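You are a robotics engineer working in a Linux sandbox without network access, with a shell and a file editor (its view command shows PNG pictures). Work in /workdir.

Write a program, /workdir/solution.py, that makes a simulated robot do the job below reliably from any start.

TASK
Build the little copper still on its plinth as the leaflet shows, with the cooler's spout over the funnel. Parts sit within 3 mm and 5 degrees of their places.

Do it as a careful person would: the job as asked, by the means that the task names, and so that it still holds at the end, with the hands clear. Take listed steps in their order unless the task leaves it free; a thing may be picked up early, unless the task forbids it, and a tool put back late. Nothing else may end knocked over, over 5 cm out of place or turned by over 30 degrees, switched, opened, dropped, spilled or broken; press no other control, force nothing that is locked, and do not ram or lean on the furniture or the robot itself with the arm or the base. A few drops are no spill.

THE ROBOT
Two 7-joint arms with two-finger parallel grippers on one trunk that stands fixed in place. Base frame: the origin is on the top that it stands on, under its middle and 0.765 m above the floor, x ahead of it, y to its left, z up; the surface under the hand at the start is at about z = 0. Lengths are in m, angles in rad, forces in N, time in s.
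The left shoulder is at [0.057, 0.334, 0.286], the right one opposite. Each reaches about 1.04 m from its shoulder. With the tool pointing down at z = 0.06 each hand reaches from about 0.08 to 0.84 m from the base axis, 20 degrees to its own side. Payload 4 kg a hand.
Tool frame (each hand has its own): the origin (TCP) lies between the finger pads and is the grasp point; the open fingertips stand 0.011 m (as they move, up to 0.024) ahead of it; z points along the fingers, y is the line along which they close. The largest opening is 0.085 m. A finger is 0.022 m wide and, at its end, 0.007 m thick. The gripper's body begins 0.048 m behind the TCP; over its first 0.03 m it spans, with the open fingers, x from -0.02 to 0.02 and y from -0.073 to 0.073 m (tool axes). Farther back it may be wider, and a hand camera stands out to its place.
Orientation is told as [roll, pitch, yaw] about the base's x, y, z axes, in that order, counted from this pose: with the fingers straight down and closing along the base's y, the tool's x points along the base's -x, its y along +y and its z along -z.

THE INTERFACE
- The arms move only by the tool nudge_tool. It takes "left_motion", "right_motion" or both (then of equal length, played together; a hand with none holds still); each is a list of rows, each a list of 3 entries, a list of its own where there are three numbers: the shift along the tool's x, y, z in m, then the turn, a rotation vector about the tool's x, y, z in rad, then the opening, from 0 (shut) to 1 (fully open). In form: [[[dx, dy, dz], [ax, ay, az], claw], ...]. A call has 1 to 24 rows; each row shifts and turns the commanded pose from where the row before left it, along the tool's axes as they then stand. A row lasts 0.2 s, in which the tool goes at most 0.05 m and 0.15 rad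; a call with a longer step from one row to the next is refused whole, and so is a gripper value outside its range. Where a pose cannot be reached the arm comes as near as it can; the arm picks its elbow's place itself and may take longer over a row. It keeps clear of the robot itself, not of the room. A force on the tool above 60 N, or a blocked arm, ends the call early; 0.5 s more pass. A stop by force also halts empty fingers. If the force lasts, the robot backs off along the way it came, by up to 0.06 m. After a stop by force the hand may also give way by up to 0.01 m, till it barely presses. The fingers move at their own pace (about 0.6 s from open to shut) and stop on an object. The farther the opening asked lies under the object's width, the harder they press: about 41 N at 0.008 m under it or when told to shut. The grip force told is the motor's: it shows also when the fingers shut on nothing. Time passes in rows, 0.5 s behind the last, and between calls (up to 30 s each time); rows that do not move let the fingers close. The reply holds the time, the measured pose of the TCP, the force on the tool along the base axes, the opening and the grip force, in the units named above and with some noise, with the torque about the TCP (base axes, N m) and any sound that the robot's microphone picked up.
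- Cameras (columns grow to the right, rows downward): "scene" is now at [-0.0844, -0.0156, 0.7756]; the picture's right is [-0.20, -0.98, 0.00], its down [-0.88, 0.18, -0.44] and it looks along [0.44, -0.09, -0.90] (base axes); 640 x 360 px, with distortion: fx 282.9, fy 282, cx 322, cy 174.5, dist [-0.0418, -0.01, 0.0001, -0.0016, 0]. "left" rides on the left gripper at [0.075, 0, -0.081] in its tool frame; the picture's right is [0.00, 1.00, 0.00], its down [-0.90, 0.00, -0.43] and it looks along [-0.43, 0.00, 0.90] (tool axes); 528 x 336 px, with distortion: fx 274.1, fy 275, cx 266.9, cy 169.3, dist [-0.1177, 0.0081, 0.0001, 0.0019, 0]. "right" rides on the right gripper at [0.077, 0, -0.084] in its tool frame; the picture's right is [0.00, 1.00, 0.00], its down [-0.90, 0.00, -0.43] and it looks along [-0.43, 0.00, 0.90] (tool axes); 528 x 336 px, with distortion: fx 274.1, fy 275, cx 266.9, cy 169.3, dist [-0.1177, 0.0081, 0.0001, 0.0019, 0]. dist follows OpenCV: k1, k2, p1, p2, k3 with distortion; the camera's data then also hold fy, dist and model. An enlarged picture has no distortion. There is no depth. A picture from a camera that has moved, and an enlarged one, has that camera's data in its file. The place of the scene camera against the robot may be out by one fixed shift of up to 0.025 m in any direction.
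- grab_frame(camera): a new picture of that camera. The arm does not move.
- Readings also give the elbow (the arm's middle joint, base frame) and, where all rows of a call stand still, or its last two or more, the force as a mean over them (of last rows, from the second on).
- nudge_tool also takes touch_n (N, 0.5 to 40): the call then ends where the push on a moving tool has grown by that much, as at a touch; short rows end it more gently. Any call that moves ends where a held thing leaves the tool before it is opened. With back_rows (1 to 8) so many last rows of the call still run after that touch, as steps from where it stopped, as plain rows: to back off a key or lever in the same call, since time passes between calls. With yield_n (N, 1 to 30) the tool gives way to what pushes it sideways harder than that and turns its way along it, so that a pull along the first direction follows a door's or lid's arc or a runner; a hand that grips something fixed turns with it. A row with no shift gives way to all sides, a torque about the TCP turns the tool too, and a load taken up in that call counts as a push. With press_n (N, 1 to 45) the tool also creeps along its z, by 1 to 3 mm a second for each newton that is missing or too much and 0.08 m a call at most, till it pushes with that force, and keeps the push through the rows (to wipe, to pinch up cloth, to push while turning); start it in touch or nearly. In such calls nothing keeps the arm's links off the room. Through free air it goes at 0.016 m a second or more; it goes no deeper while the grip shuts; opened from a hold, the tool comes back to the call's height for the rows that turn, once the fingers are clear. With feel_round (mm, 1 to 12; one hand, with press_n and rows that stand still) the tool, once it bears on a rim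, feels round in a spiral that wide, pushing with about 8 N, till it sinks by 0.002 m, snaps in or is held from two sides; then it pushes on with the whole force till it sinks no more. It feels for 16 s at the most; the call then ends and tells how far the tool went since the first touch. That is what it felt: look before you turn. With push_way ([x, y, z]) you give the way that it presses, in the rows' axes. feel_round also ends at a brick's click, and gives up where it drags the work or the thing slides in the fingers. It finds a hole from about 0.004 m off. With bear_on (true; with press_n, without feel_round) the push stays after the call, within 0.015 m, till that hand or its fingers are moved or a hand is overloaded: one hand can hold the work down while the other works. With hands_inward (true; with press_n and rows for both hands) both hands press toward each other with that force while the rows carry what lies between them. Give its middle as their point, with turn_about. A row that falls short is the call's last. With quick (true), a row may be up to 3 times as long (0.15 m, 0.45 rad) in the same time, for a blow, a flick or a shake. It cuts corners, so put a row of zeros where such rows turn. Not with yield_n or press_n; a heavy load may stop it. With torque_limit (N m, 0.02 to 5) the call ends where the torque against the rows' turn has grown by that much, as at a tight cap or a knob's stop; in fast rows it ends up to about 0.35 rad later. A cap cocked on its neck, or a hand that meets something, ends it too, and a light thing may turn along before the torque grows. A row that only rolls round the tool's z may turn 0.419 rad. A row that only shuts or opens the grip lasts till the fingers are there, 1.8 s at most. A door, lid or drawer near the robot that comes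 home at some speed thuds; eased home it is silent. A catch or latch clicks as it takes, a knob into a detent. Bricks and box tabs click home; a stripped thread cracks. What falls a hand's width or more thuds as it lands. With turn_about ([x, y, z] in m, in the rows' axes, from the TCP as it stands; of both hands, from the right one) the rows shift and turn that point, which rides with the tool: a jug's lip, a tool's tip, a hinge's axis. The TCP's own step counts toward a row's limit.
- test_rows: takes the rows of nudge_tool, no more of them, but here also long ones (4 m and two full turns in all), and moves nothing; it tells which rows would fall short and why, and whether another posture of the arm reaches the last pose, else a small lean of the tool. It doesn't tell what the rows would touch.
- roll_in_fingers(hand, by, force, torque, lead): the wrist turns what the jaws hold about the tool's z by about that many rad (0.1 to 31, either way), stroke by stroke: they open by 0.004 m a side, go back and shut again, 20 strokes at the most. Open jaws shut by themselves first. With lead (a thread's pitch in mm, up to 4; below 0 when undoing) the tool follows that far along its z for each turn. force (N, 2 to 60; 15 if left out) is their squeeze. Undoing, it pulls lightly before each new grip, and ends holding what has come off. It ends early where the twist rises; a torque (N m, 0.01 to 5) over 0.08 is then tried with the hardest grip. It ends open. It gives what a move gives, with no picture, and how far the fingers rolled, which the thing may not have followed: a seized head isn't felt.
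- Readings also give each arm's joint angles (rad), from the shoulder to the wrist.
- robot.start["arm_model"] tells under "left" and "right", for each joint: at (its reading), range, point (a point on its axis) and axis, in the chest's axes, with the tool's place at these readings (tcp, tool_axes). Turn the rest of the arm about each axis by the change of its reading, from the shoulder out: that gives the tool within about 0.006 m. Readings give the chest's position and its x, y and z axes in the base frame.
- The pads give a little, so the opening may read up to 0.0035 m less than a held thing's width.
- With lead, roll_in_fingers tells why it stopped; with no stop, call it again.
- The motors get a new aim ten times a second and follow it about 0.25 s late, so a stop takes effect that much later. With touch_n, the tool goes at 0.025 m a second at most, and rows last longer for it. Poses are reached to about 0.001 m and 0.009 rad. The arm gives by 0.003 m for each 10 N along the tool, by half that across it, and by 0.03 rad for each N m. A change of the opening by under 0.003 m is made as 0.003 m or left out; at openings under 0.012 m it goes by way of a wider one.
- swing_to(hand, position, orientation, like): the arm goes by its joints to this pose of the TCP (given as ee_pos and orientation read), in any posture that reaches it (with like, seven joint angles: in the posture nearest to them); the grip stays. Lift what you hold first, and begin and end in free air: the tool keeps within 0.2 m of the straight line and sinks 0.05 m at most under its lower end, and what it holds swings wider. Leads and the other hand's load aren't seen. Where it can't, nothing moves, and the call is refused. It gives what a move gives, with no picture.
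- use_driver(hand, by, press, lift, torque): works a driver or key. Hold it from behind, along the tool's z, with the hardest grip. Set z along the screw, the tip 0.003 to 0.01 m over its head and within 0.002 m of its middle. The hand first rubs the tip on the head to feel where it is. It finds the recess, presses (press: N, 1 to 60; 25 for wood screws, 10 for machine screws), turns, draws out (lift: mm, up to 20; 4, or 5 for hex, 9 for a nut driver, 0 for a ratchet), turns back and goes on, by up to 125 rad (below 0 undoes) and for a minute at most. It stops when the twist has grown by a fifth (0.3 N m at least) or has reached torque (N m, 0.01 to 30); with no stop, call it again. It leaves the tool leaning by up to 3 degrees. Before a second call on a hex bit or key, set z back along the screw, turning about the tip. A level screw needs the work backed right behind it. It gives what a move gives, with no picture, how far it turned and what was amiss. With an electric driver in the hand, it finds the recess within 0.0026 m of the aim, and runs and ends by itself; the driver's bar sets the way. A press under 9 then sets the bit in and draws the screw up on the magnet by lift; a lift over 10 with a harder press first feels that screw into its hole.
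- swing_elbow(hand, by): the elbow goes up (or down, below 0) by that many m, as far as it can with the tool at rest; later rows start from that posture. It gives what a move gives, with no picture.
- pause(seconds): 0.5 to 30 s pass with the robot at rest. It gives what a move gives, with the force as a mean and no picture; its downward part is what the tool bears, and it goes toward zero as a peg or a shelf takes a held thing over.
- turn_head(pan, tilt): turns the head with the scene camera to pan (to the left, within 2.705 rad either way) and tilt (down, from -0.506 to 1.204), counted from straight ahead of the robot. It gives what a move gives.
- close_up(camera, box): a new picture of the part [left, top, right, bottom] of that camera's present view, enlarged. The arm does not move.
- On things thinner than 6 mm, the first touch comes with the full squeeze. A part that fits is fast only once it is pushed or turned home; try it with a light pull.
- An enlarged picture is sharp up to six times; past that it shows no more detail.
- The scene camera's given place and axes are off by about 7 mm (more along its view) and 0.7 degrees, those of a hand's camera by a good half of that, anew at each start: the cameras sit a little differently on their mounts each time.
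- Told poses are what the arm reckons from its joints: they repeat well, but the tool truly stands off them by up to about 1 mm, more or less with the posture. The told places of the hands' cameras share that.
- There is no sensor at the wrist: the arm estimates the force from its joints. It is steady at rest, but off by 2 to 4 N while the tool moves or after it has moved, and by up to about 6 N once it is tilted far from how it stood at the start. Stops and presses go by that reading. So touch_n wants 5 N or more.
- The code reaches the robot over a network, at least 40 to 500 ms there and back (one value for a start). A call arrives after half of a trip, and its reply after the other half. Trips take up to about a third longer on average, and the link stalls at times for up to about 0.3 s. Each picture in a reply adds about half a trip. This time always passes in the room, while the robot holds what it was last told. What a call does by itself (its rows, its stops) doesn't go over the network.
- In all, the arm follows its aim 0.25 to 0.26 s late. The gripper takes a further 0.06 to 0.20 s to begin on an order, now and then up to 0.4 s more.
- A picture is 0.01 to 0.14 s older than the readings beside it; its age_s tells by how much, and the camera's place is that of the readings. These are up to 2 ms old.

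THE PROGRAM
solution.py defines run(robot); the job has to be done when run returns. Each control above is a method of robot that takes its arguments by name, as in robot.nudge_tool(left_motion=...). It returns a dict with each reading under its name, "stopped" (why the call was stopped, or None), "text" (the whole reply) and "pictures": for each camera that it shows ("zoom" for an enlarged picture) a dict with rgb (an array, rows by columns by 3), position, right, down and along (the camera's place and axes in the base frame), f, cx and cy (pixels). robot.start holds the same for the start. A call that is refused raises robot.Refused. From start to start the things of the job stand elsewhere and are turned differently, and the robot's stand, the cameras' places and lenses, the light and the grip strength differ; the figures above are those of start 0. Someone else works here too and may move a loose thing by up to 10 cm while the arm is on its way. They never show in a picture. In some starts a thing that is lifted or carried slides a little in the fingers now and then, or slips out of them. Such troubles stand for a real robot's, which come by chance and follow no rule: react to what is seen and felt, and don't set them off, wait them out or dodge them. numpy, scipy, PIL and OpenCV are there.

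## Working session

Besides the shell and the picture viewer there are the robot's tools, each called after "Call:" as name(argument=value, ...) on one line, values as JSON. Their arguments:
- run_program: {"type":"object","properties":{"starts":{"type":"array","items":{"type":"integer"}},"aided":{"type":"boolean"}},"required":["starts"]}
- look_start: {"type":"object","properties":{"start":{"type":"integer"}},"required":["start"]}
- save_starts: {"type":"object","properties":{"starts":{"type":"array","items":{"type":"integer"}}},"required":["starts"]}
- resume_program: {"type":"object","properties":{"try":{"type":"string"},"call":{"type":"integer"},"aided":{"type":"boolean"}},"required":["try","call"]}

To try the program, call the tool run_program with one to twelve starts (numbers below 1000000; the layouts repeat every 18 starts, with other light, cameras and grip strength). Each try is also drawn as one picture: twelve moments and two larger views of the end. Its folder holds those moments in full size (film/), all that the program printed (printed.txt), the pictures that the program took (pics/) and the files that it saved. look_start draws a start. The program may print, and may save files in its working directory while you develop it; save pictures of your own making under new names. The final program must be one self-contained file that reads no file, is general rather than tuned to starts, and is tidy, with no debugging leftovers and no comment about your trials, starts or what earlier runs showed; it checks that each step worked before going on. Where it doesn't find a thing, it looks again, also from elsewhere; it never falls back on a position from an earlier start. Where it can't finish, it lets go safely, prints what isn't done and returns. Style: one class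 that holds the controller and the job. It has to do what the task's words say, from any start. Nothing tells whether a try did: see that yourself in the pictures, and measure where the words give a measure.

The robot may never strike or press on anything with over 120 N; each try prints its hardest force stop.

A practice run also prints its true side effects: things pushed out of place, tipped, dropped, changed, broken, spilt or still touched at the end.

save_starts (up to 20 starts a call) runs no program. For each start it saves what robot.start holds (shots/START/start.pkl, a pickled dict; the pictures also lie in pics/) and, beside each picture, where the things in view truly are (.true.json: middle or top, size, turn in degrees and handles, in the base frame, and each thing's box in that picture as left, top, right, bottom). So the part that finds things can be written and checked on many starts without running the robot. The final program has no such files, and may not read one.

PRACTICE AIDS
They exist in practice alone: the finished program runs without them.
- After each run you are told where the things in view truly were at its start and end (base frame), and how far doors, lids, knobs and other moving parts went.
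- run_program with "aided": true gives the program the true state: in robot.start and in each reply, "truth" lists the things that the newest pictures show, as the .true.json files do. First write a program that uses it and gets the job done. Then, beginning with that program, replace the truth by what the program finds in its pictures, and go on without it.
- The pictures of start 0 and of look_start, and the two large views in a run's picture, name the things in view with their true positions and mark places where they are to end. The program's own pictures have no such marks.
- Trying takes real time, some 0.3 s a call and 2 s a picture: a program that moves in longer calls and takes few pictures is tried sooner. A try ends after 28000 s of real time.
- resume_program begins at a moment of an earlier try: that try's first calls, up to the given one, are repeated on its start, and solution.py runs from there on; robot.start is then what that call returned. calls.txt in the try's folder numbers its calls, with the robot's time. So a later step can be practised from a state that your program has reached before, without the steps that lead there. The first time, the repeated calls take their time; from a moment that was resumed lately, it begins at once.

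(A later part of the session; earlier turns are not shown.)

```bash
cd /workdir && cat dev/p3_*.py dev/p4_*.py dev/p5_*.py
```

```text
# ----------------------------------------------------------------- the kit
# A part's frame has its origin under its middle and z up, as it stands in the
# still. grips lists the cylinders (foot, top, radius) that the pads may hold.

def turned_part(outline, grips, marks=()):
    return shape_of(lathe(outline, marks=marks), grips=grips)


def coil_shape():
    angle = np.linspace(0, 10 * np.pi, 81)
    helix = np.c_[22 * np.cos(angle), 22 * np.sin(angle), 3.3 + 8.8 * angle / (2 * np.pi)]
    link = [helix[-1], (13.3, 9.5, 50.7), (0, 0, 49.5)]
    socket = lathe([(0, 50), (3.8, 50), (9.6, 59.5), (9.6, 74), (7.5, 74), (5.7, 71), (5.7, 60), (0, 60)])
    return shape_of(socket, tube([*helix, *link[1:]], 2.7), grips=[(60, 74, 9.6)],
                    telltale=shape_of(tube(link, 2.7)))


def tub_shape():
    body = lathe([(0, 0), (20, 0), (21.5, 2), (21.5, 7), (29, 7), (29, 67), (26.5, 67), (26.2, 65.5), (26.2, 11), (0, 11)])
    spout = tube(bezier((0, -29, 21.5), (0, -46, 18), (0, -62, 17), (0, -58, 2)), 2.6)
    return shape_of(body, spout, grips=[(30, 67, 29)], telltale=shape_of(spout))


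def pipe_shape():
    low_end = lathe([(0, 0), (3.8, 0), (5, 2), (5, 11), (8.5, 11), (8.5, 18), (5.8, 18), (5.8, 22), (0, 22)], at=(70, 0, 0))
    high_end = lathe([(0, 52), (3.8, 52), (5, 54), (5, 63), (8.5, 63), (8.5, 68.5), (8.1, 68.5), (8.1, 83), (5.1, 83),
                      (3.6, 80.5), (3.6, 69), (0, 69)], at=(-70, 0, 0))
    bow = tube(bezier((70, 0, 16), (68.3, 0, 60.5), (-8.3, 0, 92), (-62, 0, 72.5)), 5.7)
    return shape_of(low_end, high_end, bow, grips=[(-11, 11, 5.7)],
                    grip_frame=pose_of((-8 * MM, 0, 76.3 * MM), (0, 99 * DEG, 0)))


def plinth_shape(outlined):
    rings = [lathe([(r, 0), (r + 4.5, 0), (r + 4.5, 4), (r + 3.45, 6.3), (r + 0.9, 6.3), (r, 4.5)], at=(x, y, 22))
             for r, x, y in ((20.5, -65, 21), (18.5, 75, 21), (18.5, 75, -37))]
    return shape_of(*rings, block((-130, -70, 0), (130, 70, 22), 1.5 if outlined else 10, shows_edges=outlined))


def tray_shape(*bushes):
    """A tray with its mat and its bushes (x, y, bore, radius, height)."""
    return shape_of(block((-140, -110, -20), (140, 110, 7.9), 6), block((-132, -102, 0), (132, 102, 8), 6),
                    *[lathe([(bore, 0), (radius, 0), (radius, height), (bore + 1.5, height), (bore, height - 2)], at=(x, y, 8))
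                      for x, y, bore, radius, height in bushes])


SHAPES = {
    "lamp": turned_part([(0, 0), (18.5, 0), (20, 2), (20, 18), (16, 22), (9, 22), (7.5, 19.7), (7.5, 11.5), (0, 11.5)],
                        [(7, 18, 20)]),
    "flask": turned_part([(0, 0), (16.5, 0), (18, 2), (18, 30), (9.5, 37.5), (9.5, 50), (7.5, 50), (5.5, 47), (5.5, 37.5),
                          (0, 37.5)], [(12, 30, 18), (38, 50, 9.5)]),
    "wick": turned_part([(0, 0), (5.5, 0), (7, 2), (7, 10), (12, 10), (12, 19), (3, 21), (3, 28), (2, 29), (0, 29)],
                        [(10, 19, 12)]),
    "funnel": turned_part([(0, 0), (4, 0), (5, 2), (5, 12), (9, 12), (16, 20), (16, 29), (14.4, 29), (14.4, 23), (12.5, 20),
                           (0, 14)], [(20, 29, 16)]),
    "stove": turned_part([(26.5, 0), (29, 0), (29, 53), (26.5, 53), (25.5, 51.5), (25.5, 1.5)], [(20, 53, 29)]),
    "pedestal": turned_part([(0, 0), (16.5, 0), (18, 2), (18, 12), (11, 17), (11, 60), (26, 68), (26, 73), (26, 80), (23, 80),
                             (22, 78.5), (22, 72.5), (0, 72.5)], [(68, 80, 26), (20, 58, 11)], marks=[7]),
    "boiler": turned_part([(0, 0), (23.5, 0), (25, 2), (25, 7), (33, 7), (41.5, 17), (45, 27), (45.6, 30), (45, 33), (42, 44),
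                           (36.5, 50), (29, 57.5), (23, 57.5), (23, 73), (21.6, 75), (19.7, 75), (19.7, 55), (30, 45),
                           (0, 45)], [(58, 73, 23)]),
    "tub": tub_shape(),
    "seal": turned_part([(24.5, 0), (28, 0), (28, 9), (24.5, 9), (23.5, 7.5), (23.5, 1.5)], [(0, 9, 28)]),
    "coil": coil_shape(),
    "column": turned_part([(24.5, 0), (27, 0), (27, 46), (24.5, 46), (23.5, 44.5), (23.5, 1.5)], [(16, 46, 27)]),
    "basket": turned_part([(0, 0), (21, 0), (22.5, 2.3), (22.5, 24.8), (21, 24.8), (21, 24.4), (6, 24.4), (6, 49), (4, 51),
                           (0, 51)], [(36, 49, 6)]),
    "head": turned_part([(19.3, 0), (21.7, 0), (23, 2), (23, 7), (26, 7), (29, 12), (29, 21), (28.5, 25), (23, 33.5),
                         (14.5, 40.5), (9.6, 46), (9.6, 59), (7.7, 59), (5.7, 56), (5.7, 45), (25, 24), (19.3, 7)],
                        [(46, 59, 9.6)], marks=[10]),
    "pipe": pipe_shape(),
    "thermometer": turned_part([(0, 0), (2, 0), (3, 2), (3, 13), (12, 13), (13, 14), (13, 23), (0, 23)], [(14, 23, 13)]),
    "plinth": plinth_shape(outlined=False),
    "boiler tray": tray_shape((-110, -4, 7.5, 12, 10), (-35, -2, 3.5, 8, 13)),
    "cooler tray": tray_shape((-110, 6, 5.5, 10, 12), (115, 70, 5.5, 10, 63), (115, -70, 5.5, 10, 11)),
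    "leaflet": shape_of(placed(block((0, -210, -4), (302, 210, 0), 10), pose_of((0, 0, 4.5 * MM), (0, -60 * DEG, 0))),
                        block((5, -210, 0), (190, 210, 4), 30, shows_edges=False)),
}
COLOURS = {
    "lamp": (140, 97, 58), "flask": (90, 90, 138), "wick": (180, 168, 166), "funnel": (192, 170, 158),
    "stove": (62, 52, 50), "pedestal": (126, 79, 55), "boiler": (152, 71, 43), "tub": (125, 46, 26),
    "seal": (190, 180, 173), "coil": (113, 94, 83), "column": (88, 45, 33), "basket": (118, 100, 133),
    "head": (139, 67, 46), "pipe": (144, 86, 51), "thermometer": (172, 162, 160),
}
OUTLINED_PLINTH = plinth_shape(outlined=True)
PLINTH_REGION = np.array([0.15, -0.25]), np.array([0.45, 0.25])
REVERSIBLE = ("stove", "seal", "column")
RESTING_TILTS = {  # degrees at which a part can be left on the table
    **dict.fromkeys(COLOURS, (0, 90, 180)), "wick": (0, 58, 90, 135), "funnel": (59, 90, 180), "pedestal": (0, 83, 180),
    "boiler": (0, 123, 180), "seal": (0,), "basket": (0, 90, 124), "head": (0, 119, 180), "pipe": (90, -90),
    "thermometer": (52, 90, 180),
}
FURNITURE = {  # where to look for its centre
    "boiler tray": ((0.2, 0.08), (0.42, 0.46)),
    "cooler tray": ((0.2, -0.46), (0.42, -0.08)),
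    "leaflet": ((0.46, -0.22), (0.7, 0.22)),
}

# The parts in the leaflet's order: how far each slides in, then the things that
# take it, each with a point of its own and the point of the part that meets it.
FOOT = (0, 0, 0)
SEATS = {
    "lamp": (7, ("plinth", (-65, 21, 22), FOOT)),
    "flask": (7, ("plinth", (75, -37, 22), FOOT)),
    "wick": (10, ("lamp", (0, 0, 22), (0, 0, 10))),
    "funnel": (12, ("flask", (0, 0, 50), (0, 0, 12))),
    "stove": (41, ("plinth", (-65, 21, 22), FOOT)),
    "pedestal": (7, ("plinth", (75, 21, 22), FOOT)),
    "boiler": (7, ("stove", (0, 0, 53), (0, 0, 7))),
    "tub": (7, ("pedestal", (0, 0, 80), (0, 0, 7))),
    "seal": (18, ("boiler", (0, 0, 57.5), FOOT)),
    "coil": (57, ("tub", (0, 0, 11), FOOT)),
    "column": (9, ("boiler", (0, 0, 66.5), FOOT)),
    "basket": (38, ("column", (0, 0, 8.5), FOOT)),
    "head": (7, ("column", (0, 0, 46), (0, 0, 7))),
    "pipe": (11, ("head", (0, 0, 59), (-70, 0, 63)), ("coil", (0, 0, 74), (70, 0, 11))),
    "thermometer": (13, ("pipe", (-70, 0, 83), (0, 0, 13))),
}

# ------------------------------------------------------------------ search
# Templates of a shape's edges are slid over the pictures, each laid onto one
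# level plane, a tile of the table at a time.

CELL, TILE = 2 * MM, 16
TABLE = np.array([0.04, -0.54]), np.array([0.62, 0.54])
WHOLE_TABLE = np.array([-0.06, -0.56]), np.array([0.7, 0.56])
BINS, TEMPLATE_POINTS, SIGHT_STEP = 8, 72, 10 * DEG
PLAUSIBLE = 0.33
STAGES = (False, 5 * MM), (True, 5 * MM), (True, 24 * MM)  # whether fallen, and on what height


def edge_response(view):
    """For each pixel and direction, how much more than by chance an edge runs close by."""
    if view.response is None:
        xx, xy, yy = np.moveaxis(view.tensor, -1, 0)
        angle, slope = 0.5 * np.arctan2(2 * xy, xx - yy), np.sqrt(0.5 * (xx + yy + np.hypot(xx - yy, 2 * xy)))
        rows, columns = np.indices(slope.shape, np.float32)
        beside = [cv2.remap(slope, columns + k * np.cos(angle), rows + k * np.sin(angle), cv2.INTER_LINEAR) for k in (-1, 1)]
        strength = (slope >= np.maximum(*beside)) * slope ** 2 / (slope ** 2 + (2 * EDGE_CONTRAST) ** 2)
        layers = []
        for k in range(BINS):
            match = strength * np.sin(angle - k * np.pi / BINS).astype(np.float32) ** 16
            near = cv2.GaussianBlur(cv2.dilate(match, np.ones((3, 3))), (0, 0), 1.0)
            layers.append(near - cv2.blur(near, (31, 31)))
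        view.response = np.array(layers)
    return view.response


def templates(shape, eyes):
    """Samples of the shape's edges (point, tangent) for eyes given from its centre."""
    def template(polar, azimuth):
        if (polar, azimuth) not in shape.templates:
            if shape.round and azimuth:
                found = template(polar, 0) @ spun(azimuth * SIGHT_STEP)[:3, :3].T
            else:
                sight = Rotation.from_euler("yz", [polar * SIGHT_STEP + 0.01, azimuth * SIGHT_STEP]).apply(UP)
                found = np.stack(visible_edges(shape, shape.centre + 0.35 * sight), axis=1)
                found = np.resize(found[np.random.default_rng(0).permutation(len(found))], (TEMPLATE_POINTS, 2, 3))
            shape.templates[polar, azimuth] = found
        return shape.templates[polar, azimuth]

    steps = np.c_[angle_between(eyes, UP), np.arctan2(eyes[:, 1], eyes[:, 0]) % (2 * np.pi)] / SIGHT_STEP
    return np.array([template(*key) for key in np.round(steps).astype(int).tolist()])


def tilted(tilts):
    """Orientations with these tilts (degrees) toward all sides."""
    angles = [(tilt, way) for tilt in tilts for way in np.linspace(0, 360, 1 + int(26 * np.sin(tilt * DEG)), endpoint=False)]
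    return Rotation.from_euler("yz", angles, degrees=True).as_matrix()


def turned(yaws, pitches=(0,), rolls=(0,)):
    """Orientations with all these angles (degrees)."""
    return Rotation.from_euler("xyz", list(product(rolls, pitches, yaws)), degrees=True).as_matrix()


def likely_turns(name, fallen):
    if name == "pipe":
        return turned(range(0, 360, 8), (-12, 0, 12), (-90, -65, 65, 90)) if fallen else turned(range(0, 360, 5))
    return tilted(range(0, 91 if name in REVERSIBLE else 181, 15) if fallen else (0, 13, 26))


def search(views, shape, turns, floor, low, high, slack=2):
    """Likely poses of a shape that rests on a floor in one of these orientations,
    the best first. Each picture may disagree by slack cells."""
    heights = floor - ((shape.skin - shape.centre) @ turns[:, 2].T).min(axis=0)
    plane, span, border = heights.mean(), TILE + 2 * slack, int(shape.reach / CELL) + 50
    tiles = np.ceil((high - low) / (CELL * TILE)).astype(int)
    origin = low - CELL * (border + slack)
    cells = origin + CELL * np.moveaxis(np.indices(tiles * TILE + 2 * border + span), 0, -1)
    sums = {}
    for view in views:
        pixels = project(view, np.dstack([cells, np.full(cells.shape[:2], plane)]))[0].astype(np.float32)
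        flat = np.array([100 * cv2.remap(layer, pixels, None, cv2.INTER_LINEAR) for layer in edge_response(view)], np.int16)
        windows = np.lib.stride_tricks.sliding_window_view(flat, (span, span), axis=(1, 2))
        eye = view.camera[:3, 3]
        for tile in np.ndindex(*tiles):
            middle = low + CELL * (TILE * np.array(tile) + (TILE - 1) / 2)
            pixel, depth = project(view, np.r_[middle, plane])
            if not in_frame(view, pixel, -0.7 * view.f * shape.reach / depth):
                continue
            centres = np.c_[np.tile(middle, (len(turns), 1)), heights]
            edges = templates(shape, np.einsum("nij,ni->nj", turns, eye - centres))
            points = (edges[:, :, 0] - shape.centre) @ turns.transpose(0, 2, 1) + centres[:, None]
            seen = project(view, points)[0]
            along = project(view, points + 1e-4 * edges[:, :, 1] @ turns.transpose(0, 2, 1))[0] - seen
            layer = np.round(np.arctan2(along[..., 1], along[..., 0]) * BINS / np.pi).astype(int) % BINS
            ground = eye[:2] + (points[..., :2] - eye[:2]) * (eye[2] - plane) / np.maximum(eye[2] - points[..., 2:], 0.01)
            at = np.clip(np.round((ground - origin) / CELL - (span - 1) / 2).astype(int), 0, np.array(windows.shape[1:3]) - 1)
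            score = windows[layer, at[..., 0], at[..., 1]].sum(axis=1, dtype=np.int16)
            loose = cv2.dilate(score.reshape(-1, span), np.ones((2 * slack + 1,) * 2)).reshape(score.shape)
            score = (0.8 * loose + 0.2 * score).astype(np.float32)[:, slack:slack + TILE, slack:slack + TILE]
            total, count = sums.get(tile, (0, TEMPLATE_POINTS))
            sums[tile] = total + score, count + in_frame(view, seen).sum(axis=1)

    found = []
    for tile, (total, count) in sums.items():
        score = total.max(axis=(1, 2)) / (100 * count)
        for k in np.argsort(-score)[:max(3, 60 // len(sums))]:
            place = low + CELL * (TILE * np.array(tile) + np.unravel_index(total[k].argmax(), (TILE, TILE)))
            pose = np.eye(4)
            pose[:3] = np.c_[turns[k], np.r_[place, heights[k]] - turns[k] @ shape.centre]
            found.append(Record(pose=pose, score=score[k]))
    return sorted(found, key=lambda f: -f.score)


def distinct(shape, guesses, count):
    """The first few guesses that differ in place or in direction."""
    kept = []
    for guess in guesses:
        if all(np.linalg.norm(to_world(guess.pose, shape.centre) - to_world(k.pose, shape.centre)) > 0.012
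               or angle_between(guess.pose[:3, 2], k.pose[:3, 2]) > 18 * DEG for k in kept):
            kept.append(guess)
        if len(kept) == count or guess.score < 0.6 * guesses[0].score:
            break
    return kept


def strike_out(views, shape, pose):
    """Keeps later searches off the edges that a known thing accounts for."""
    for view in views:
        mask = np.zeros(view.size[::-1], np.uint8)
        pixels, depth = project(view, to_world(pose, shape.skin) if shape.grips else expected_edges(view, shape, pose)[0])
        shown = in_frame(view, pixels, -10)
        for pixel, radius in zip(pixels[shown].astype(int).tolist(), 3.5 * MM * view.f / depth[shown]):
            cv2.circle(mask, pixel, int(min(radius, 20) + 1), 1, -1)
        edge_response(view)[:, mask > 0] = 0


def best_yaw(views, shape, pose, others=()):
    """The pose spun about its own axis to where its telltale piece is seen, and how clearly."""
    def support(yaw):
        spin = pose @ spun(yaw)
        evidence = gather_evidence(views, shape.telltale, spin, [(shape, spin), *others], 2 * MM)
        return np.sum(nearest_edges(evidence, 0 * evidence.scale, 0.7 * MM)[1] - 0.35) if evidence else 0

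    yaws = np.arange(0, 360, 4) * DEG
    supports = np.array([support(yaw) for yaw in yaws])
    rival = max(supports[np.abs(wrapped(yaws - yaws[supports.argmax()])) > 15 * DEG].max(), 0)
    yaws = yaws[supports.argmax()] + np.arange(-6, 6.1, 0.25) * DEG
    supports = ndimage.gaussian_filter1d([support(yaw) for yaw in yaws], 3)
    return pose @ spun(yaws[supports.argmax()]), supports.max() - rival


def colour_gap(views, name, pose):
    """How far the hue seen at a pose is from the part's own."""
    shape, seen = SHAPES[name], [COLOURS[name]]
    for view in views:
        points = to_world(pose, shape.skin[::3])
        points = points[in_frame(view, project(view, points)[0])]
        points = points[~hidden_by(shape, pose, points, view.camera[:3, 3], 1.5 * MM, 0.2 * MM)]
        seen.extend(view.rgb[tuple(np.round(project(view, points)[0][:, ::-1]).astype(int).T)])
    ratio = np.log((np.median(seen, axis=0) + 3) / np.add(COLOURS[name], 3))
    return np.linalg.norm(ratio - ratio[1])


def plausibility(views, name, fit, known):
    """A fit's support, lessened if it has the wrong colour, floats, sinks in or takes another part's place."""
    points = to_world(fit.pose, SHAPES[name].skin)
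    distances = [(shape, distance_to(shape, to_local(pose, points))) for shape, pose in known]
    gap = min([points[:, 2].min()] + [d.min() for _, d in distances])
    taken = max([0] + [np.mean(d < 1.5 * MM) for shape, d in distances if shape.grips])
    return (fit.support - 0.4 * max(colour_gap(views, name, fit.pose) - 0.2, 0)
            - 0.03 * max(abs(gap) / MM - 2, 0) - 2 * max(taken - 0.08, 0))


def candidates(views, name, fallen, floor, region, others):
    """Fits, each with its plausibility, of the places where the views may show a loose part."""
    shape = SHAPES[name]
    guesses = distinct(shape, search(views, shape, likely_turns(name, fallen), floor, *region), 5)
    fits = [fit_pose(views, shape, guess.pose, 3 * MM, 0.15, others) for guess in guesses]
    return [(plausibility(views, name, fit, others), name, fit) for fit in fits]


def around(point, reach):
    return point[:2] - reach, point[:2] + reach


def identify(views, names, known, region, stages=STAGES):
    """The poses of those of the named loose parts that the views show in a region."""
    found, others = {}, [(SHAPES[name], pose) for name, pose in known.items()]
    for view in views:
        view.response = None
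    for name, pose in known.items():
        if "tray" not in name:
            strike_out(views, SHAPES[name], pose)
    for fallen, floor in stages:
        pool = [c for name in names if name not in found for c in candidates(views, name, fallen, floor, region, others)]
        for _, name, fit in sorted(pool, key=lambda c: -c[0]):
            shape = SHAPES[name]
            if name in found or (score := plausibility(views, name, fit, others)) < PLAUSIBLE - 0.05:
                continue
            if shape.round and (shape.reach < 25 * MM or score < 0.45):
                lowest, spot = to_world(fit.pose, shape.skin)[:, 2].min(), around(to_world(fit.pose, shape.centre), 15 * MM)
                score, _, fit = max([(score, name, fit), *candidates(views, name, True, lowest, spot, others)], key=lambda c: c[0])
            if score > PLAUSIBLE:
                pose = best_yaw(views, shape, fit.pose, others)[0] if shape.telltale else fit.pose
                found[name] = fit_resting(views, shape, pose, 1.5 * MM, 0.05, others).pose
                others.append((shape, found[name]))
                strike_out(views, shape, found[name])
    return found

# ---------------------------------------------------------- arms and hands

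HANDS = ("left", "right")
SIDE = {"left": 1.0, "right": -1.0}
SHOULDER = np.array([0.06, 0.33, 0.286])
UPPER_ARM, FOREARM, WRIST_TO_TCP = 0.421, 0.314, 0.3095
SWIVEL = 30 * DEG
FINGERS_DOWN = np.diag([-1.0, 1.0, -1.0])
MAX_OPENING = 0.085
ROW_SHIFT, ROW_TURN, CALL_ROWS = 0.04, 0.135, 24


def tool_pose(position, roll=0.0, pitch=0.0, yaw=0.0):
    pose = pose_of(position)
    pose[:3, :3] = Rotation.from_euler("xyz", [roll, pitch, yaw]).as_matrix() @ FINGERS_DOWN
    return pose


def for_hand(hand, poses):
    """Mirrors tool poses of the left hand to this hand, or back."""
    mirror = np.diag([1, SIDE[hand], 1, 1])
    return mirror @ poses @ mirror


def forearms(wrists, swivel):
    """For stacked places of the left wrist, with the elbow swung out this far: the
    forearm's axes (y through the elbow's hinge, z along), the elbow's angle and its height."""
    span, way = np.linalg.norm(wrists - SHOULDER, axis=1, keepdims=True), unit(wrists - SHOULDER)
    ahead = np.clip((span ** 2 + UPPER_ARM ** 2 - FOREARM ** 2) / (2 * span * UPPER_ARM), -0.9999, 0.9999)
    over = unit(UP - way * way[:, 2:])
    upper = ahead * way + np.sqrt(1 - ahead ** 2) * (np.cos(swivel) * over + np.sin(swivel) * np.cross(over, way))
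    along = unit(span * way - UPPER_ARM * upper)
    hinge = unit(np.cross(upper, along))
    return np.stack([np.cross(hinge, along), hinge, along], -1), angle_between(upper, along), SHOULDER[2] + UPPER_ARM * upper[:, 2]


def wrist_joints(hand, poses, swivel):
    """The last four joint angles and the elbow's height for stacked tool poses."""
    poses = for_hand(hand, poses)
    axes, q4, elbow = forearms(poses[:, :3, 3] - WRIST_TO_TCP * poses[:, :3, 2], swivel)
    turn = np.moveaxis(np.swapaxes(axes, 1, 2) @ poses[:, :3, :3], 0, -1)
    return q4, np.arctan2(turn[1, 2], turn[0, 2]), np.arccos(np.clip(turn[2, 2], -1, 1)), np.arctan2(-turn[2, 1], turn[2, 0]), elbow


def joint_room(hand, poses):
    """How far (rad) stacked tool poses keep from joint limits, from stretched joints and from a low elbow."""
    q4, q5, q6, q7, elbow = np.stack([wrist_joints(hand, poses, swivel) for swivel in (0, SWIVEL)], axis=1)
    q7 = np.unwrap(q7, axis=0)
    return np.min([4 * (2.5 - q4), q4 - 0.5, 2.6 - np.abs(q5), 2 * (q6 - 0.2), 1.95 - q6, 3.0 - np.abs(q7), 6 * (elbow - 0.35)], axis=(0, 1))


def tip_ahead(opening):
    """How far the fingertips stand ahead of the TCP; they swing on links."""
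    return np.sqrt(0.057 ** 2 - (opening / 2 - 0.005) ** 2) - 0.0325


@cache
def hand_shape(opening):
    """The gripper with its camera and wrist in the tool's frame, and the room that each skin point needs."""
    y, tip = opening / 2 / MM, tip_ahead(opening) / MM
    knuckle = -62 - 25 * (y / 42.5) ** 1.3
    finger = [((-11, y, tip - 4), (11, y + 7, tip), 4), ((-11, y, tip - 38), (11, y + 7, tip - 4), 6),
              ((-7, y + 7, tip - 38), (7, y + 13.5, tip - 7), 8), ((-15, y, tip - 50), (15, y + 16, tip - 38), 11),
              ((-15, y + 8, tip - 62), (15, y + 34, tip - 44), 14), ((-14, 30, knuckle - 7), (14, max(66, y + 31), tip - 62), 20)]
    other = [((a[0], -b[1], a[2]), (b[0], -a[1], b[2]), step) for a, b, step in finger]
    body = [((-20, -41, -98), (20, 41, -48), 17), ((-55, -13, -118), (-32, 13, -82), 20),
            ((65, -15, -115), (99, 15, -86), 16), ((35, -54, -168), (80, 54, -140), 30)]
    blocks = [block(a, b, step, shows_edges=False) for a, b, step in finger + other + body]
    wrist = [[0.042 * np.cos(a), 0.042 * np.sin(a), z] for z in np.arange(-0.1, -0.37, -0.025) for a in np.arange(10) * np.pi / 5]
    skin = np.vstack([b.skin for b in blocks] + [wrist])
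    room = np.interp(skin[:, 2] / MM, [-150, tip - 45, tip - 15], [12 * MM, 5 * MM, 1.5 * MM])
    return Record(skin=skin, room=room, hull=ConvexHull(skin).vertices,
                  fingers=[shape_of(*blocks[:6]), shape_of(*blocks[6:12]), shape_of(blocks[12])])


def straight(start, end, step=ROW_SHIFT):
    """Poses on the straight way from one pose to another, without the first."""
    shift, turn = end[:3, 3] - start[:3, 3], turn_between(start, end)
    count = int(max(np.linalg.norm(shift) / step, np.linalg.norm(turn) / ROW_TURN)) + 1
    return np.array([twisted(start, np.r_[shift, turn] * k / count, start[:3, 3]) for k in range(1, count + 1)])


def sweep(hand, start, end):
    """Poses from start to end, a row apart, with the wrist going round the
    shoulder, its joints turning evenly and the tool's height changing evenly."""
    def between(pair):
        return np.linspace(*pair, 241)

    ends = for_hand(hand, np.array([start, end]))
    joints = between(np.transpose(wrist_joints("left", ends, SWIVEL / 2)[1:4]))
    turns = Rotation.from_euler("ZYZ", joints + [0, 0, np.pi]).as_matrix()
    wrists = ends[:, :3, 3] - WRIST_TO_TCP * ends[:, :3, 2]
    flat = (wrists - SHOULDER) @ [1, 1j, 0]
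    flat = between(np.abs(flat)) * np.exp(1j * between(np.angle(flat)))
    wrists, poses = np.c_[SHOULDER[0] + flat.real, SHOULDER[1] + flat.imag, between(wrists[:, 2])], between(ends)
    for _ in range(6):
        poses[:, :3, :3] = forearms(wrists, SWIVEL / 2)[0] @ turns
        poses[:, :3, 3] = wrists + WRIST_TO_TCP * poses[:, :3, 2]
        wrists[:, 2] += 0.5 * (between(ends[:, 2, 3]) - poses[:, 2, 3])
    steps = np.diff(poses, axis=0)
    rows = np.cumsum(np.maximum(np.linalg.norm(steps[:, :3, 3], axis=1) / ROW_SHIFT,
                                np.linalg.norm(steps[:, :3, :3], axis=(1, 2)) / (2 ** 0.5 * ROW_TURN)))
    marks = np.linspace(0, rows[-1], 2 + int(1.15 * rows[-1]))[1:-1]
    return [*for_hand(hand, poses[np.searchsorted(rows, marks)]), end]


def rows_along(start, path, claw):
    """The rows of nudge_tool that lead through a path of poses."""
    rows = []
    for pose in path:
        step = np.linalg.inv(start) @ pose
        rows.append([step[:3, 3].tolist(), Rotation.from_matrix(step[:3, :3]).as_rotvec().tolist(), claw])
        start = pose
    return rows
```

```bash
cd /workdir && cat dev/p6_*.py
```

```text
# ---------------------------------------------------------------- planning

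HOME_YAW = 150 * DEG
HOME = tool_pose((0.22, 0.63, 0.36), yaw=HOME_YAW)
PARKED = {hand: for_hand(hand, HOME) for hand in HANDS}
HOME_JOINTS = [-1.08, 0.07, 0.0, 1.62, 0.0, 1.45, 1.6]
PILLAR = shape_of(lathe([(0, 0), (56, 0), (56, 700), (0, 700)]))
PILLARS = [(PILLAR, pose_of(foot)) for foot in ((0.06, 0.33, 0), (0.06, -0.33, 0), (-0.03, 0, 0))]
IDLE_HAND = shape_of(block((-60, -80, -340), (100, 80, 15), 40))
SPINS = np.array([spun(angle) for angle in np.arange(0, 360, 15) * DEG])
STAND_OFF, ASIDE_RISE = 0.07, 0.013
DRAWN_BACK = pose_of(UP * -STAND_OFF)
CRUISE = 0.105  # clears any loose part, wherever it has been put
SPARE, RELEASE_SPARE = (16 * MM, 9 * MM), 8 * MM
COMFORT, FAIR_COST, REGRIP_COST = 8 * MM, 4.5, 1.0
TAKING, PUTTING = 0, 1


def gaps_to(obstacles, points, room):
    """For stacked sets of points, how much more than their room they keep from each obstacle."""
    low, high = points.min(axis=(0, 1)), points.max(axis=(0, 1))
    gaps = np.ones((len(obstacles), len(points)))
    for gap, (shape, pose) in zip(gaps, obstacles):
        centre = to_world(pose, shape.centre)
        if np.linalg.norm(centre - np.clip(centre, low, high)) < shape.reach + 0.03:
            local = to_local(pose, points)
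            near = np.all(np.abs(local - shape.centre) < shape.high - shape.centre + 0.03, axis=-1)
            distance = np.ones(near.shape)
            distance[near] = distance_to(shape, local[near])
            gap[:] = (distance - room).min(axis=1)
    return gaps


def crowding(poses, skin, room, obstacles):
    """A cost for stacked poses of a skin that grows as it nears the table or a
    thing, and is infinite where it lacks its room."""
    points = to_world(poses, skin)
    gaps = np.vstack([(points[..., 2] - room).min(axis=1), gaps_to(obstacles, points, room)])
    return np.where(gaps < 0, np.inf, np.maximum(1 - gaps / COMFORT, 0) ** 2).sum(axis=0)


def crowding_along(poses, opening, ways, lengths, obstacles, cost):
    """Adds to a cost the worst crowding of the hand as it draws away from each pose."""
    hand, worst = hand_shape(opening), np.zeros(len(poses))
    for length in lengths:
        left = np.isfinite(cost + worst)
        if left.any():
            there = shifted(poses, ways * length)[left]
            worst[left] = np.maximum(worst[left], crowding(there, hand.skin, hand.room, obstacles))
    return cost + worst


def posture_cost(hand, poses, way, length):
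    """A cost for tool poses that lean or that come near the arm's limits, there or further along a way."""
    room = np.minimum(joint_room(hand, poses), joint_room(hand, shifted(poses, way * length)))
    lean = angle_between(poses[:, :3, 2], -UP)
    return np.where((room > 0.08) & (lean < 100 * DEG), 0.8 * (lean / (45 * DEG)) ** 1.5 + 2 * np.maximum(0.35 - room, 0), np.inf)


@cache
def grips_of(name):
    """The ways to hold a part. Each has tool poses in the part's frame, spun
    about the held cylinder, with costs that favour a long line of contact."""
    shape, grips = SHAPES[name], []
    spins = getattr(shape, "grip_frame", np.eye(4)) @ SPINS
    for rank, (foot, top, radius) in enumerate(np.array(shape.grips) * MM):
        heights = np.linspace(top - 4.5 * MM, foot + 4.5 * MM, 1 + int((top - foot) / (14 * MM)))
        line, width = UP * np.linspace(foot, top, 120)[:, None], 2 * radius
        tip = tip_ahead(width)
        for height, depth, aside, lean in product(heights, (1.3, 2.5, 4.5, 7.5, 11), (0, 6), range(-165, 181, 15)):
            base = tool_pose(UP * height, pitch=lean * DEG) @ pose_of((np.sign(np.sin(2 * lean * DEG)) * aside * MM, 0, depth * MM - tip))
            x, _, z = to_local(base, line).T
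            contact = (top - foot) * np.mean((np.abs(x) < 10 * MM) & (z < tip) & (z > tip - 35 * MM)) / MM
            if contact < 5.4 or depth < 0.07 * min(abs(lean), 180 - abs(lean), 60) or (aside and (lean % 90 == 0 or top - foot > 15 * MM)):
                continue
            poses = spins @ base
            trial = poses[:1] if shape.round else poses
            gaps = [gaps_to([(shape, np.eye(4))], to_world(shifted(trial, -trial[:, :3, 2] * back), hand.skin), hand.room * share)
                    for hand, share, back in [(hand_shape(width + 3 * MM), 0.2, 0)]
                    + [(hand_shape(width + SPARE[1]), 0.6, back) for back in np.arange(0, STAND_OFF, 0.01)]]
            cost = 0.3 * rank + 0.04 * (max(16 - contact, 0) + max(7.5 - depth, 0) + aside) + 0.2 * max(8 - contact, 0) ** 2
            cost = np.where(np.min(gaps, axis=(0, 1)) > 0, cost, np.inf) * np.ones(len(poses))
            if np.isfinite(cost).any():
                grips.append(Record(poses=poses, width=width, cost=cost))
    return grips


def way_out(shape, pose, parts):
    """The direction in which a part comes free of the others: straight up, unless one overhangs it."""
    def scraping(way):
        points = to_world(np.array([shifted(pose, way * length) for length in np.arange(4, 70, 6) * MM]), shape.skin)
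        return np.maximum(-gaps_to(parts, points, 0.5 * MM).min(axis=1), 0).sum() + 5 * MM * (1 - way[2]) ** 0.5

    return min(tilted((0, 25, 50))[:, :, 2], key=scraping)


def seat_of(name, poses):
    """Where a part belongs, from the poses of the things that take it."""
    _, *hosts = SEATS[name]
    points = np.array([to_world(poses[host], np.multiply(point, MM)) for host, point, _ in hosts])
    own = np.mean([point for _, _, point in hosts], axis=0) * MM
    yaw = heading(poses["plinth"]) if len(hosts) == 1 else np.arctan2(*(points[1] - points[0])[1::-1])
    return pose_of(points.mean(axis=0), UP * yaw) @ pose_of(-own)


def alike(shape, a, b, shift, turn):
    """Whether two poses of a shape differ by less than this; a round shape's spin does not count."""
    angle = angle_between(a[:3, 2], b[:3, 2]) if shape.round else np.linalg.norm(turn_between(a, b))
    return np.linalg.norm(to_world(a, shape.centre) - to_world(b, shape.centre)) < shift and angle < turn


def resting_poses(name, poses):
    """Poses at which a part can be put aside, on the freest spot of the bare table ahead of either tray."""
    shape, rests = SHAPES[name], []
    taken = cKDTree(np.vstack([to_world(pose, SHAPES[other].skin) for other, pose in poses.items() if other != name])[:, :2])
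    turns = [turn for tilt in RESTING_TILTS[name]
             for turn in turned([0] if shape.round and tilt % 180 == 0 else range(0, 360, 45), rolls=[-tilt])]
    for tray, side in (("boiler tray", 1), ("cooler tray", -1)):
        grid = to_world(poses[tray], np.array(list(product(range(190, 301, 10), range(-20, 71, 10), [0]))) * [MM, side * MM, 0])
        free = taken.query(grid[:, :2])[0]
        best = np.argmax(np.minimum(free, 0.1) - 0.1 * grid[:, 0])
        for turn in turns if free[best] > shape.reach + 0.01 else ():
            rests.append(np.eye(4))
            rests[-1][:3] = np.c_[turn, grid[best] - turn @ shape.centre - UP * ((shape.skin - shape.centre) @ turn[2]).min()]
    return rests


def taking_costs(picks, width, way, obstacles, cost):
    """Adds to a cost the crowding of the hand as it comes to a part and lifts it, for each spare opening."""
    cost = crowding_along(picks, width, way, (0, 0.012, 0.03, 0.05), obstacles, cost)
    return np.array([crowding_along(picks, width + spare, -picks[:, :3, 2], (0, 0.01, 0.022, 0.036, 0.052, STAND_OFF),
                                    obstacles, cost + 0.4 * rank) for rank, spare in enumerate(SPARE)])


def placing_cost(places, width, rise, obstacles, cost):
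    """Adds to a cost the crowding of the hand as it lowers a part, lets go and draws back."""
    cost = crowding_along(places, width, UP, np.linspace(0, rise, 4), obstacles, cost)
    return crowding_along(places, width + RELEASE_SPARE, -places[:, :3, 2], (0, 0.015, 0.035, STAND_OFF), obstacles, cost)


def holding_costs(tools, grips, rise, shunned):
    """For tool poses by state, grip and spin: the costs of taking and of putting with either
    hand, and a first guess at the crowding, from the table alone. Grips like the
    shunned tool poses are taken only for want of others."""
    hands = [hand_shape(grip.width) for grip in grips]
    guess = np.stack([2 * crowding(tools[:, g].reshape(-1, 4, 4), hand.skin[hand.hull], hand.room[hand.hull], [])
                      .reshape(len(tools), -1) + 0.15 for g, hand in enumerate(hands)], axis=1)
    own = np.zeros(guess.shape) + [grip.cost for grip in grips]
    own[0] += sum(np.sum(tools[0, ..., :3, :3] * tried[:3, :3], axis=(-1, -2)) > 2.7 for tried in shunned)
    able = np.isfinite(guess + own) & (tools[..., 2, 2] < 0.2)
    poses, costs = tools[able], np.full((2, *able.shape, len(HANDS)), np.inf)
    for h, hand in enumerate(HANDS):
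        costs[TAKING, able, h] = (own[able] + posture_cost(hand, poses, -poses[:, :3, 2], STAND_OFF)
                                  + 2 * np.maximum(-SIDE[hand] * poses[:, 1, 3], 0) + 0.03 * np.abs(wrist_joints(hand, poses, 0)[3]))
        costs[PUTTING, able, h] = posture_cost(hand, poses, UP, rise + 0.05)
    return costs, guess


def cheapest_series(costs, goal):
    """The cost and the legs (from state, to state, hold) of the cheapest way from
    the first state to a goal, given the costs of taking and putting by state and hold."""
    taking, putting = costs.reshape(2, len(goal), -1)
    to_go = np.where(goal, 0, np.inf)
    for _ in range(5):
        landing = putting + (to_go + REGRIP_COST * ~goal)[:, None]
        leaving = taking + landing.min(axis=0)
        to_go = np.where(goal, 0, leaving.min(axis=1))
    state, legs = 0, []
    while np.isfinite(to_go[0]) and not goal[state]:
        hold = leaving[state].argmin()
        legs.append((state, state := landing[:, hold].argmin(), np.unravel_index(hold, costs.shape[2:])))
    return to_go[0], legs


def plan_carry(name, pose, goals, rise, obstacles, rests=(), shunned=(), limit=30):
    """The first carry of the best series that takes a part from its pose, if need be by way
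    of rests, to one of the goals, onto which it is lowered by rise; None if all cost over
    the limit. Crowding is worked out only for the holds of the series that looks best so far."""
    shape, grips, states = SHAPES[name], grips_of(name), np.array([pose, *rests, *goals])
    goal, way = np.arange(len(states)) > len(rests), way_out(shape, pose, [(s, p) for s, p in obstacles if s.grips])
    tools = states[:, None, None] @ np.array([grip.poses for grip in grips])
    plain, guess = holding_costs(tools, grips, rise, shunned)
    costs, checked = plain + guess[..., None], {}
    while True:
        cost, legs = cheapest_series(costs.min(axis=3, keepdims=True) if shape.round else costs, goal)
        holds = {(phase, leg[phase], leg[2][0]) for leg in legs for phase in (TAKING, PUTTING)}
        if cost > limit or holds <= checked.keys():
            break
        for key in holds - checked.keys():
            phase, state, g = key
            start = np.where(np.isfinite(plain[key]).any(axis=1), 0, np.inf)
            checked[key] = (placing_cost(tools[state, g], grips[g].width, rise if goal[state] else ASIDE_RISE, obstacles, start)[None]
                            if phase == PUTTING else taking_costs(tools[state, g], grips[g].width, UP if state else way, obstacles, start))
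            costs[key] = plain[key] + checked[key].min(axis=0)[:, None]
    if cost > limit:
        return None
    _, state, (g, spin, h) = legs[0]
    spin = costs[TAKING, 0, g, :, h].argmin() if shape.round else spin
    return Record(cost=cost, name=name, hand=HANDS[h], grip=grips[g].poses[spin], width=grips[g].width, way=way, goal=states[state],
                  opening=grips[g].width + SPARE[checked[TAKING, 0, g][:, spin].argmin()])


def plan_place(held, tool, goals, rise, obstacles):
    """The tool pose that best brings a part, as it is held, to one of the goals,
    with that goal's index; earlier goals are preferred. None if there is none."""
    shape = SHAPES[held.name]
    spins = SPINS if shape.round else SPINS[:1]
    in_hand = held.planned if alike(shape, held.planned, held.pose, 3 * MM, 4 * DEG) else held.pose
    places = np.concatenate([goal @ spins for goal in goals]) @ np.linalg.inv(in_hand)
    index = np.arange(len(places)) // len(spins)
    cost = posture_cost(held.hand, places, UP, rise + 0.05) + 2 * (index > 0) - 0.1 * np.sum(places[:, :3, :3] * tool[:3, :3], axis=(1, 2))
    cost = placing_cost(places, held.width, rise, obstacles, cost)
    return Record(place=places[cost.argmin()], index=index[cost.argmin()]) if np.isfinite(cost.min()) else None


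def obstacles_among(poses, *left_out):
    return PILLARS + [(SHAPES[name], pose) for name, pose in poses.items() if name not in left_out]


def plan_step(name, poses, loose, shunned):
    """The next carry toward seating a part: onto its seat if a fair grip allows it, else to a
    place where it can be gripped anew, else a carry of the loose part that is in the way."""
    pose, seat, rise = poses[name], seat_of(name, poses), SEATS[name][0] * MM

    def seating(*left_out):
        obstacles = obstacles_among(poses, name, *left_out)
        return (plan_carry(name, pose, [seat], rise, obstacles, (), shunned[name], FAIR_COST)
                or plan_carry(name, pose, [seat], rise, obstacles, resting_poses(name, poses), shunned[name]))

    if plan := seating():
        return plan
    gaps = {other: min(np.linalg.norm(poses[other][:2, 3] - p[:2, 3]) for p in (pose, seat)) - SHAPES[other].reach
            for other in loose if other != name}
    near = [other for other in sorted(gaps, key=gaps.get) if gaps[other] < 0.1]
    if not near or not seating(*near):
        return None
    plans = (plan_carry(other, poses[other], resting_poses(other, poses), ASIDE_RISE, obstacles_among(poses, other), (), shunned[other])
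             for other in chain(filter(seating, near), near))
    return next(filter(None, plans), None)


def aimed(mount, target, yaw, pitch, distance):
    """The tool pose from which a camera on this mount sees a target, clear above the fingers."""
    pose = tool_pose((0, 0, 0), pitch=pitch * DEG, yaw=yaw * DEG)
    return shifted(pose, target - to_world(pose @ mount, unit(np.array([0, -0.2, 1])) * distance))


def plan_look(hand, mount, target, direction, distance, obstacles):
    """The cost and the tool pose of the best look at a target from about this direction and distance."""
    stops = list(product(range(0, 360, 20), (-30, -15, 0, 15, 30), distance * np.array([1, 1.2, 1.45, 1.75])))
    poses = np.array([aimed(mount, target, *stop) for stop in stops])
    sight = (poses @ mount)[:, :3, 3] - target
    cost = (posture_cost(hand, poses, UP, 0.05) + 4 * angle_between(sight, direction)
            + np.linalg.norm(sight, axis=1) / distance + np.where(poses[:, 2, 3] < CRUISE + 0.02, np.inf, 0))
    cost = crowding_along(poses, MAX_OPENING, UP, (-0.015, 0.02), obstacles, cost)
    return cost.min(), poses[cost.argmin()]


def plan_route(hand, start, end, opening, load, obstacles):
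    """The lowest free path between two tool poses: up, across and down, if need be by
    way of the open middle of the table. The load holds points of a carried part in
    the tool's frame. None if there is none."""
    shape = hand_shape(opening)
    skin, room = np.vstack([shape.skin, load]), np.r_[np.maximum(shape.room, 8 * MM), np.full(len(load), 9 * MM)]
    limit = min(0, joint_room(hand, start[None])[0] - 0.05)

    def free(path, skin, room):
        fine = np.concatenate([straight(a, b, 0.015) for a, b in zip(path, path[1:])])
        return joint_room(hand, fine).min() > limit and np.isfinite(crowding(fine, skin, room, obstacles)).all()

    def cruising(pose):
        return pose[2, 3] + CRUISE - (skin @ pose[2, :3] + pose[2, 3]).min()

    lowest = min(start[2, 3], end[2, 3])
    if np.linalg.norm(end[:2, 3] - start[:2, 3]) > 0.08:
        lowest = max(lowest, cruising(start), cruising(end))
    for height in np.arange(lowest, 0.5, 0.02):
        first, last = (shifted(pose, UP * max(height - pose[2, 3], 0)) for pose in (start, end))
        if not (np.isfinite(crowding(np.array([first, last]), skin, room, obstacles)).all()
                and free([first, start], shape.skin, 0.5 * shape.room) and free([last, end], skin, np.r_[0.5 * shape.room, 0 * load[:, 0]])):
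            continue
        inward = [shifted(pose, [max(0.35 - pose[0, 3], 0), -0.3 * pose[1, 3], 0]) for pose in (first, last)]
        for stops in ([first, last], [first, inward[1], last], [first, inward[0], last], [first, *inward, last]):
            across = [pose for a, b in zip(stops, stops[1:]) for pose in sweep(hand, a, b)]
            if free([first, *across], skin, room):
                return [first, first, *across, last, end]
    return None
```

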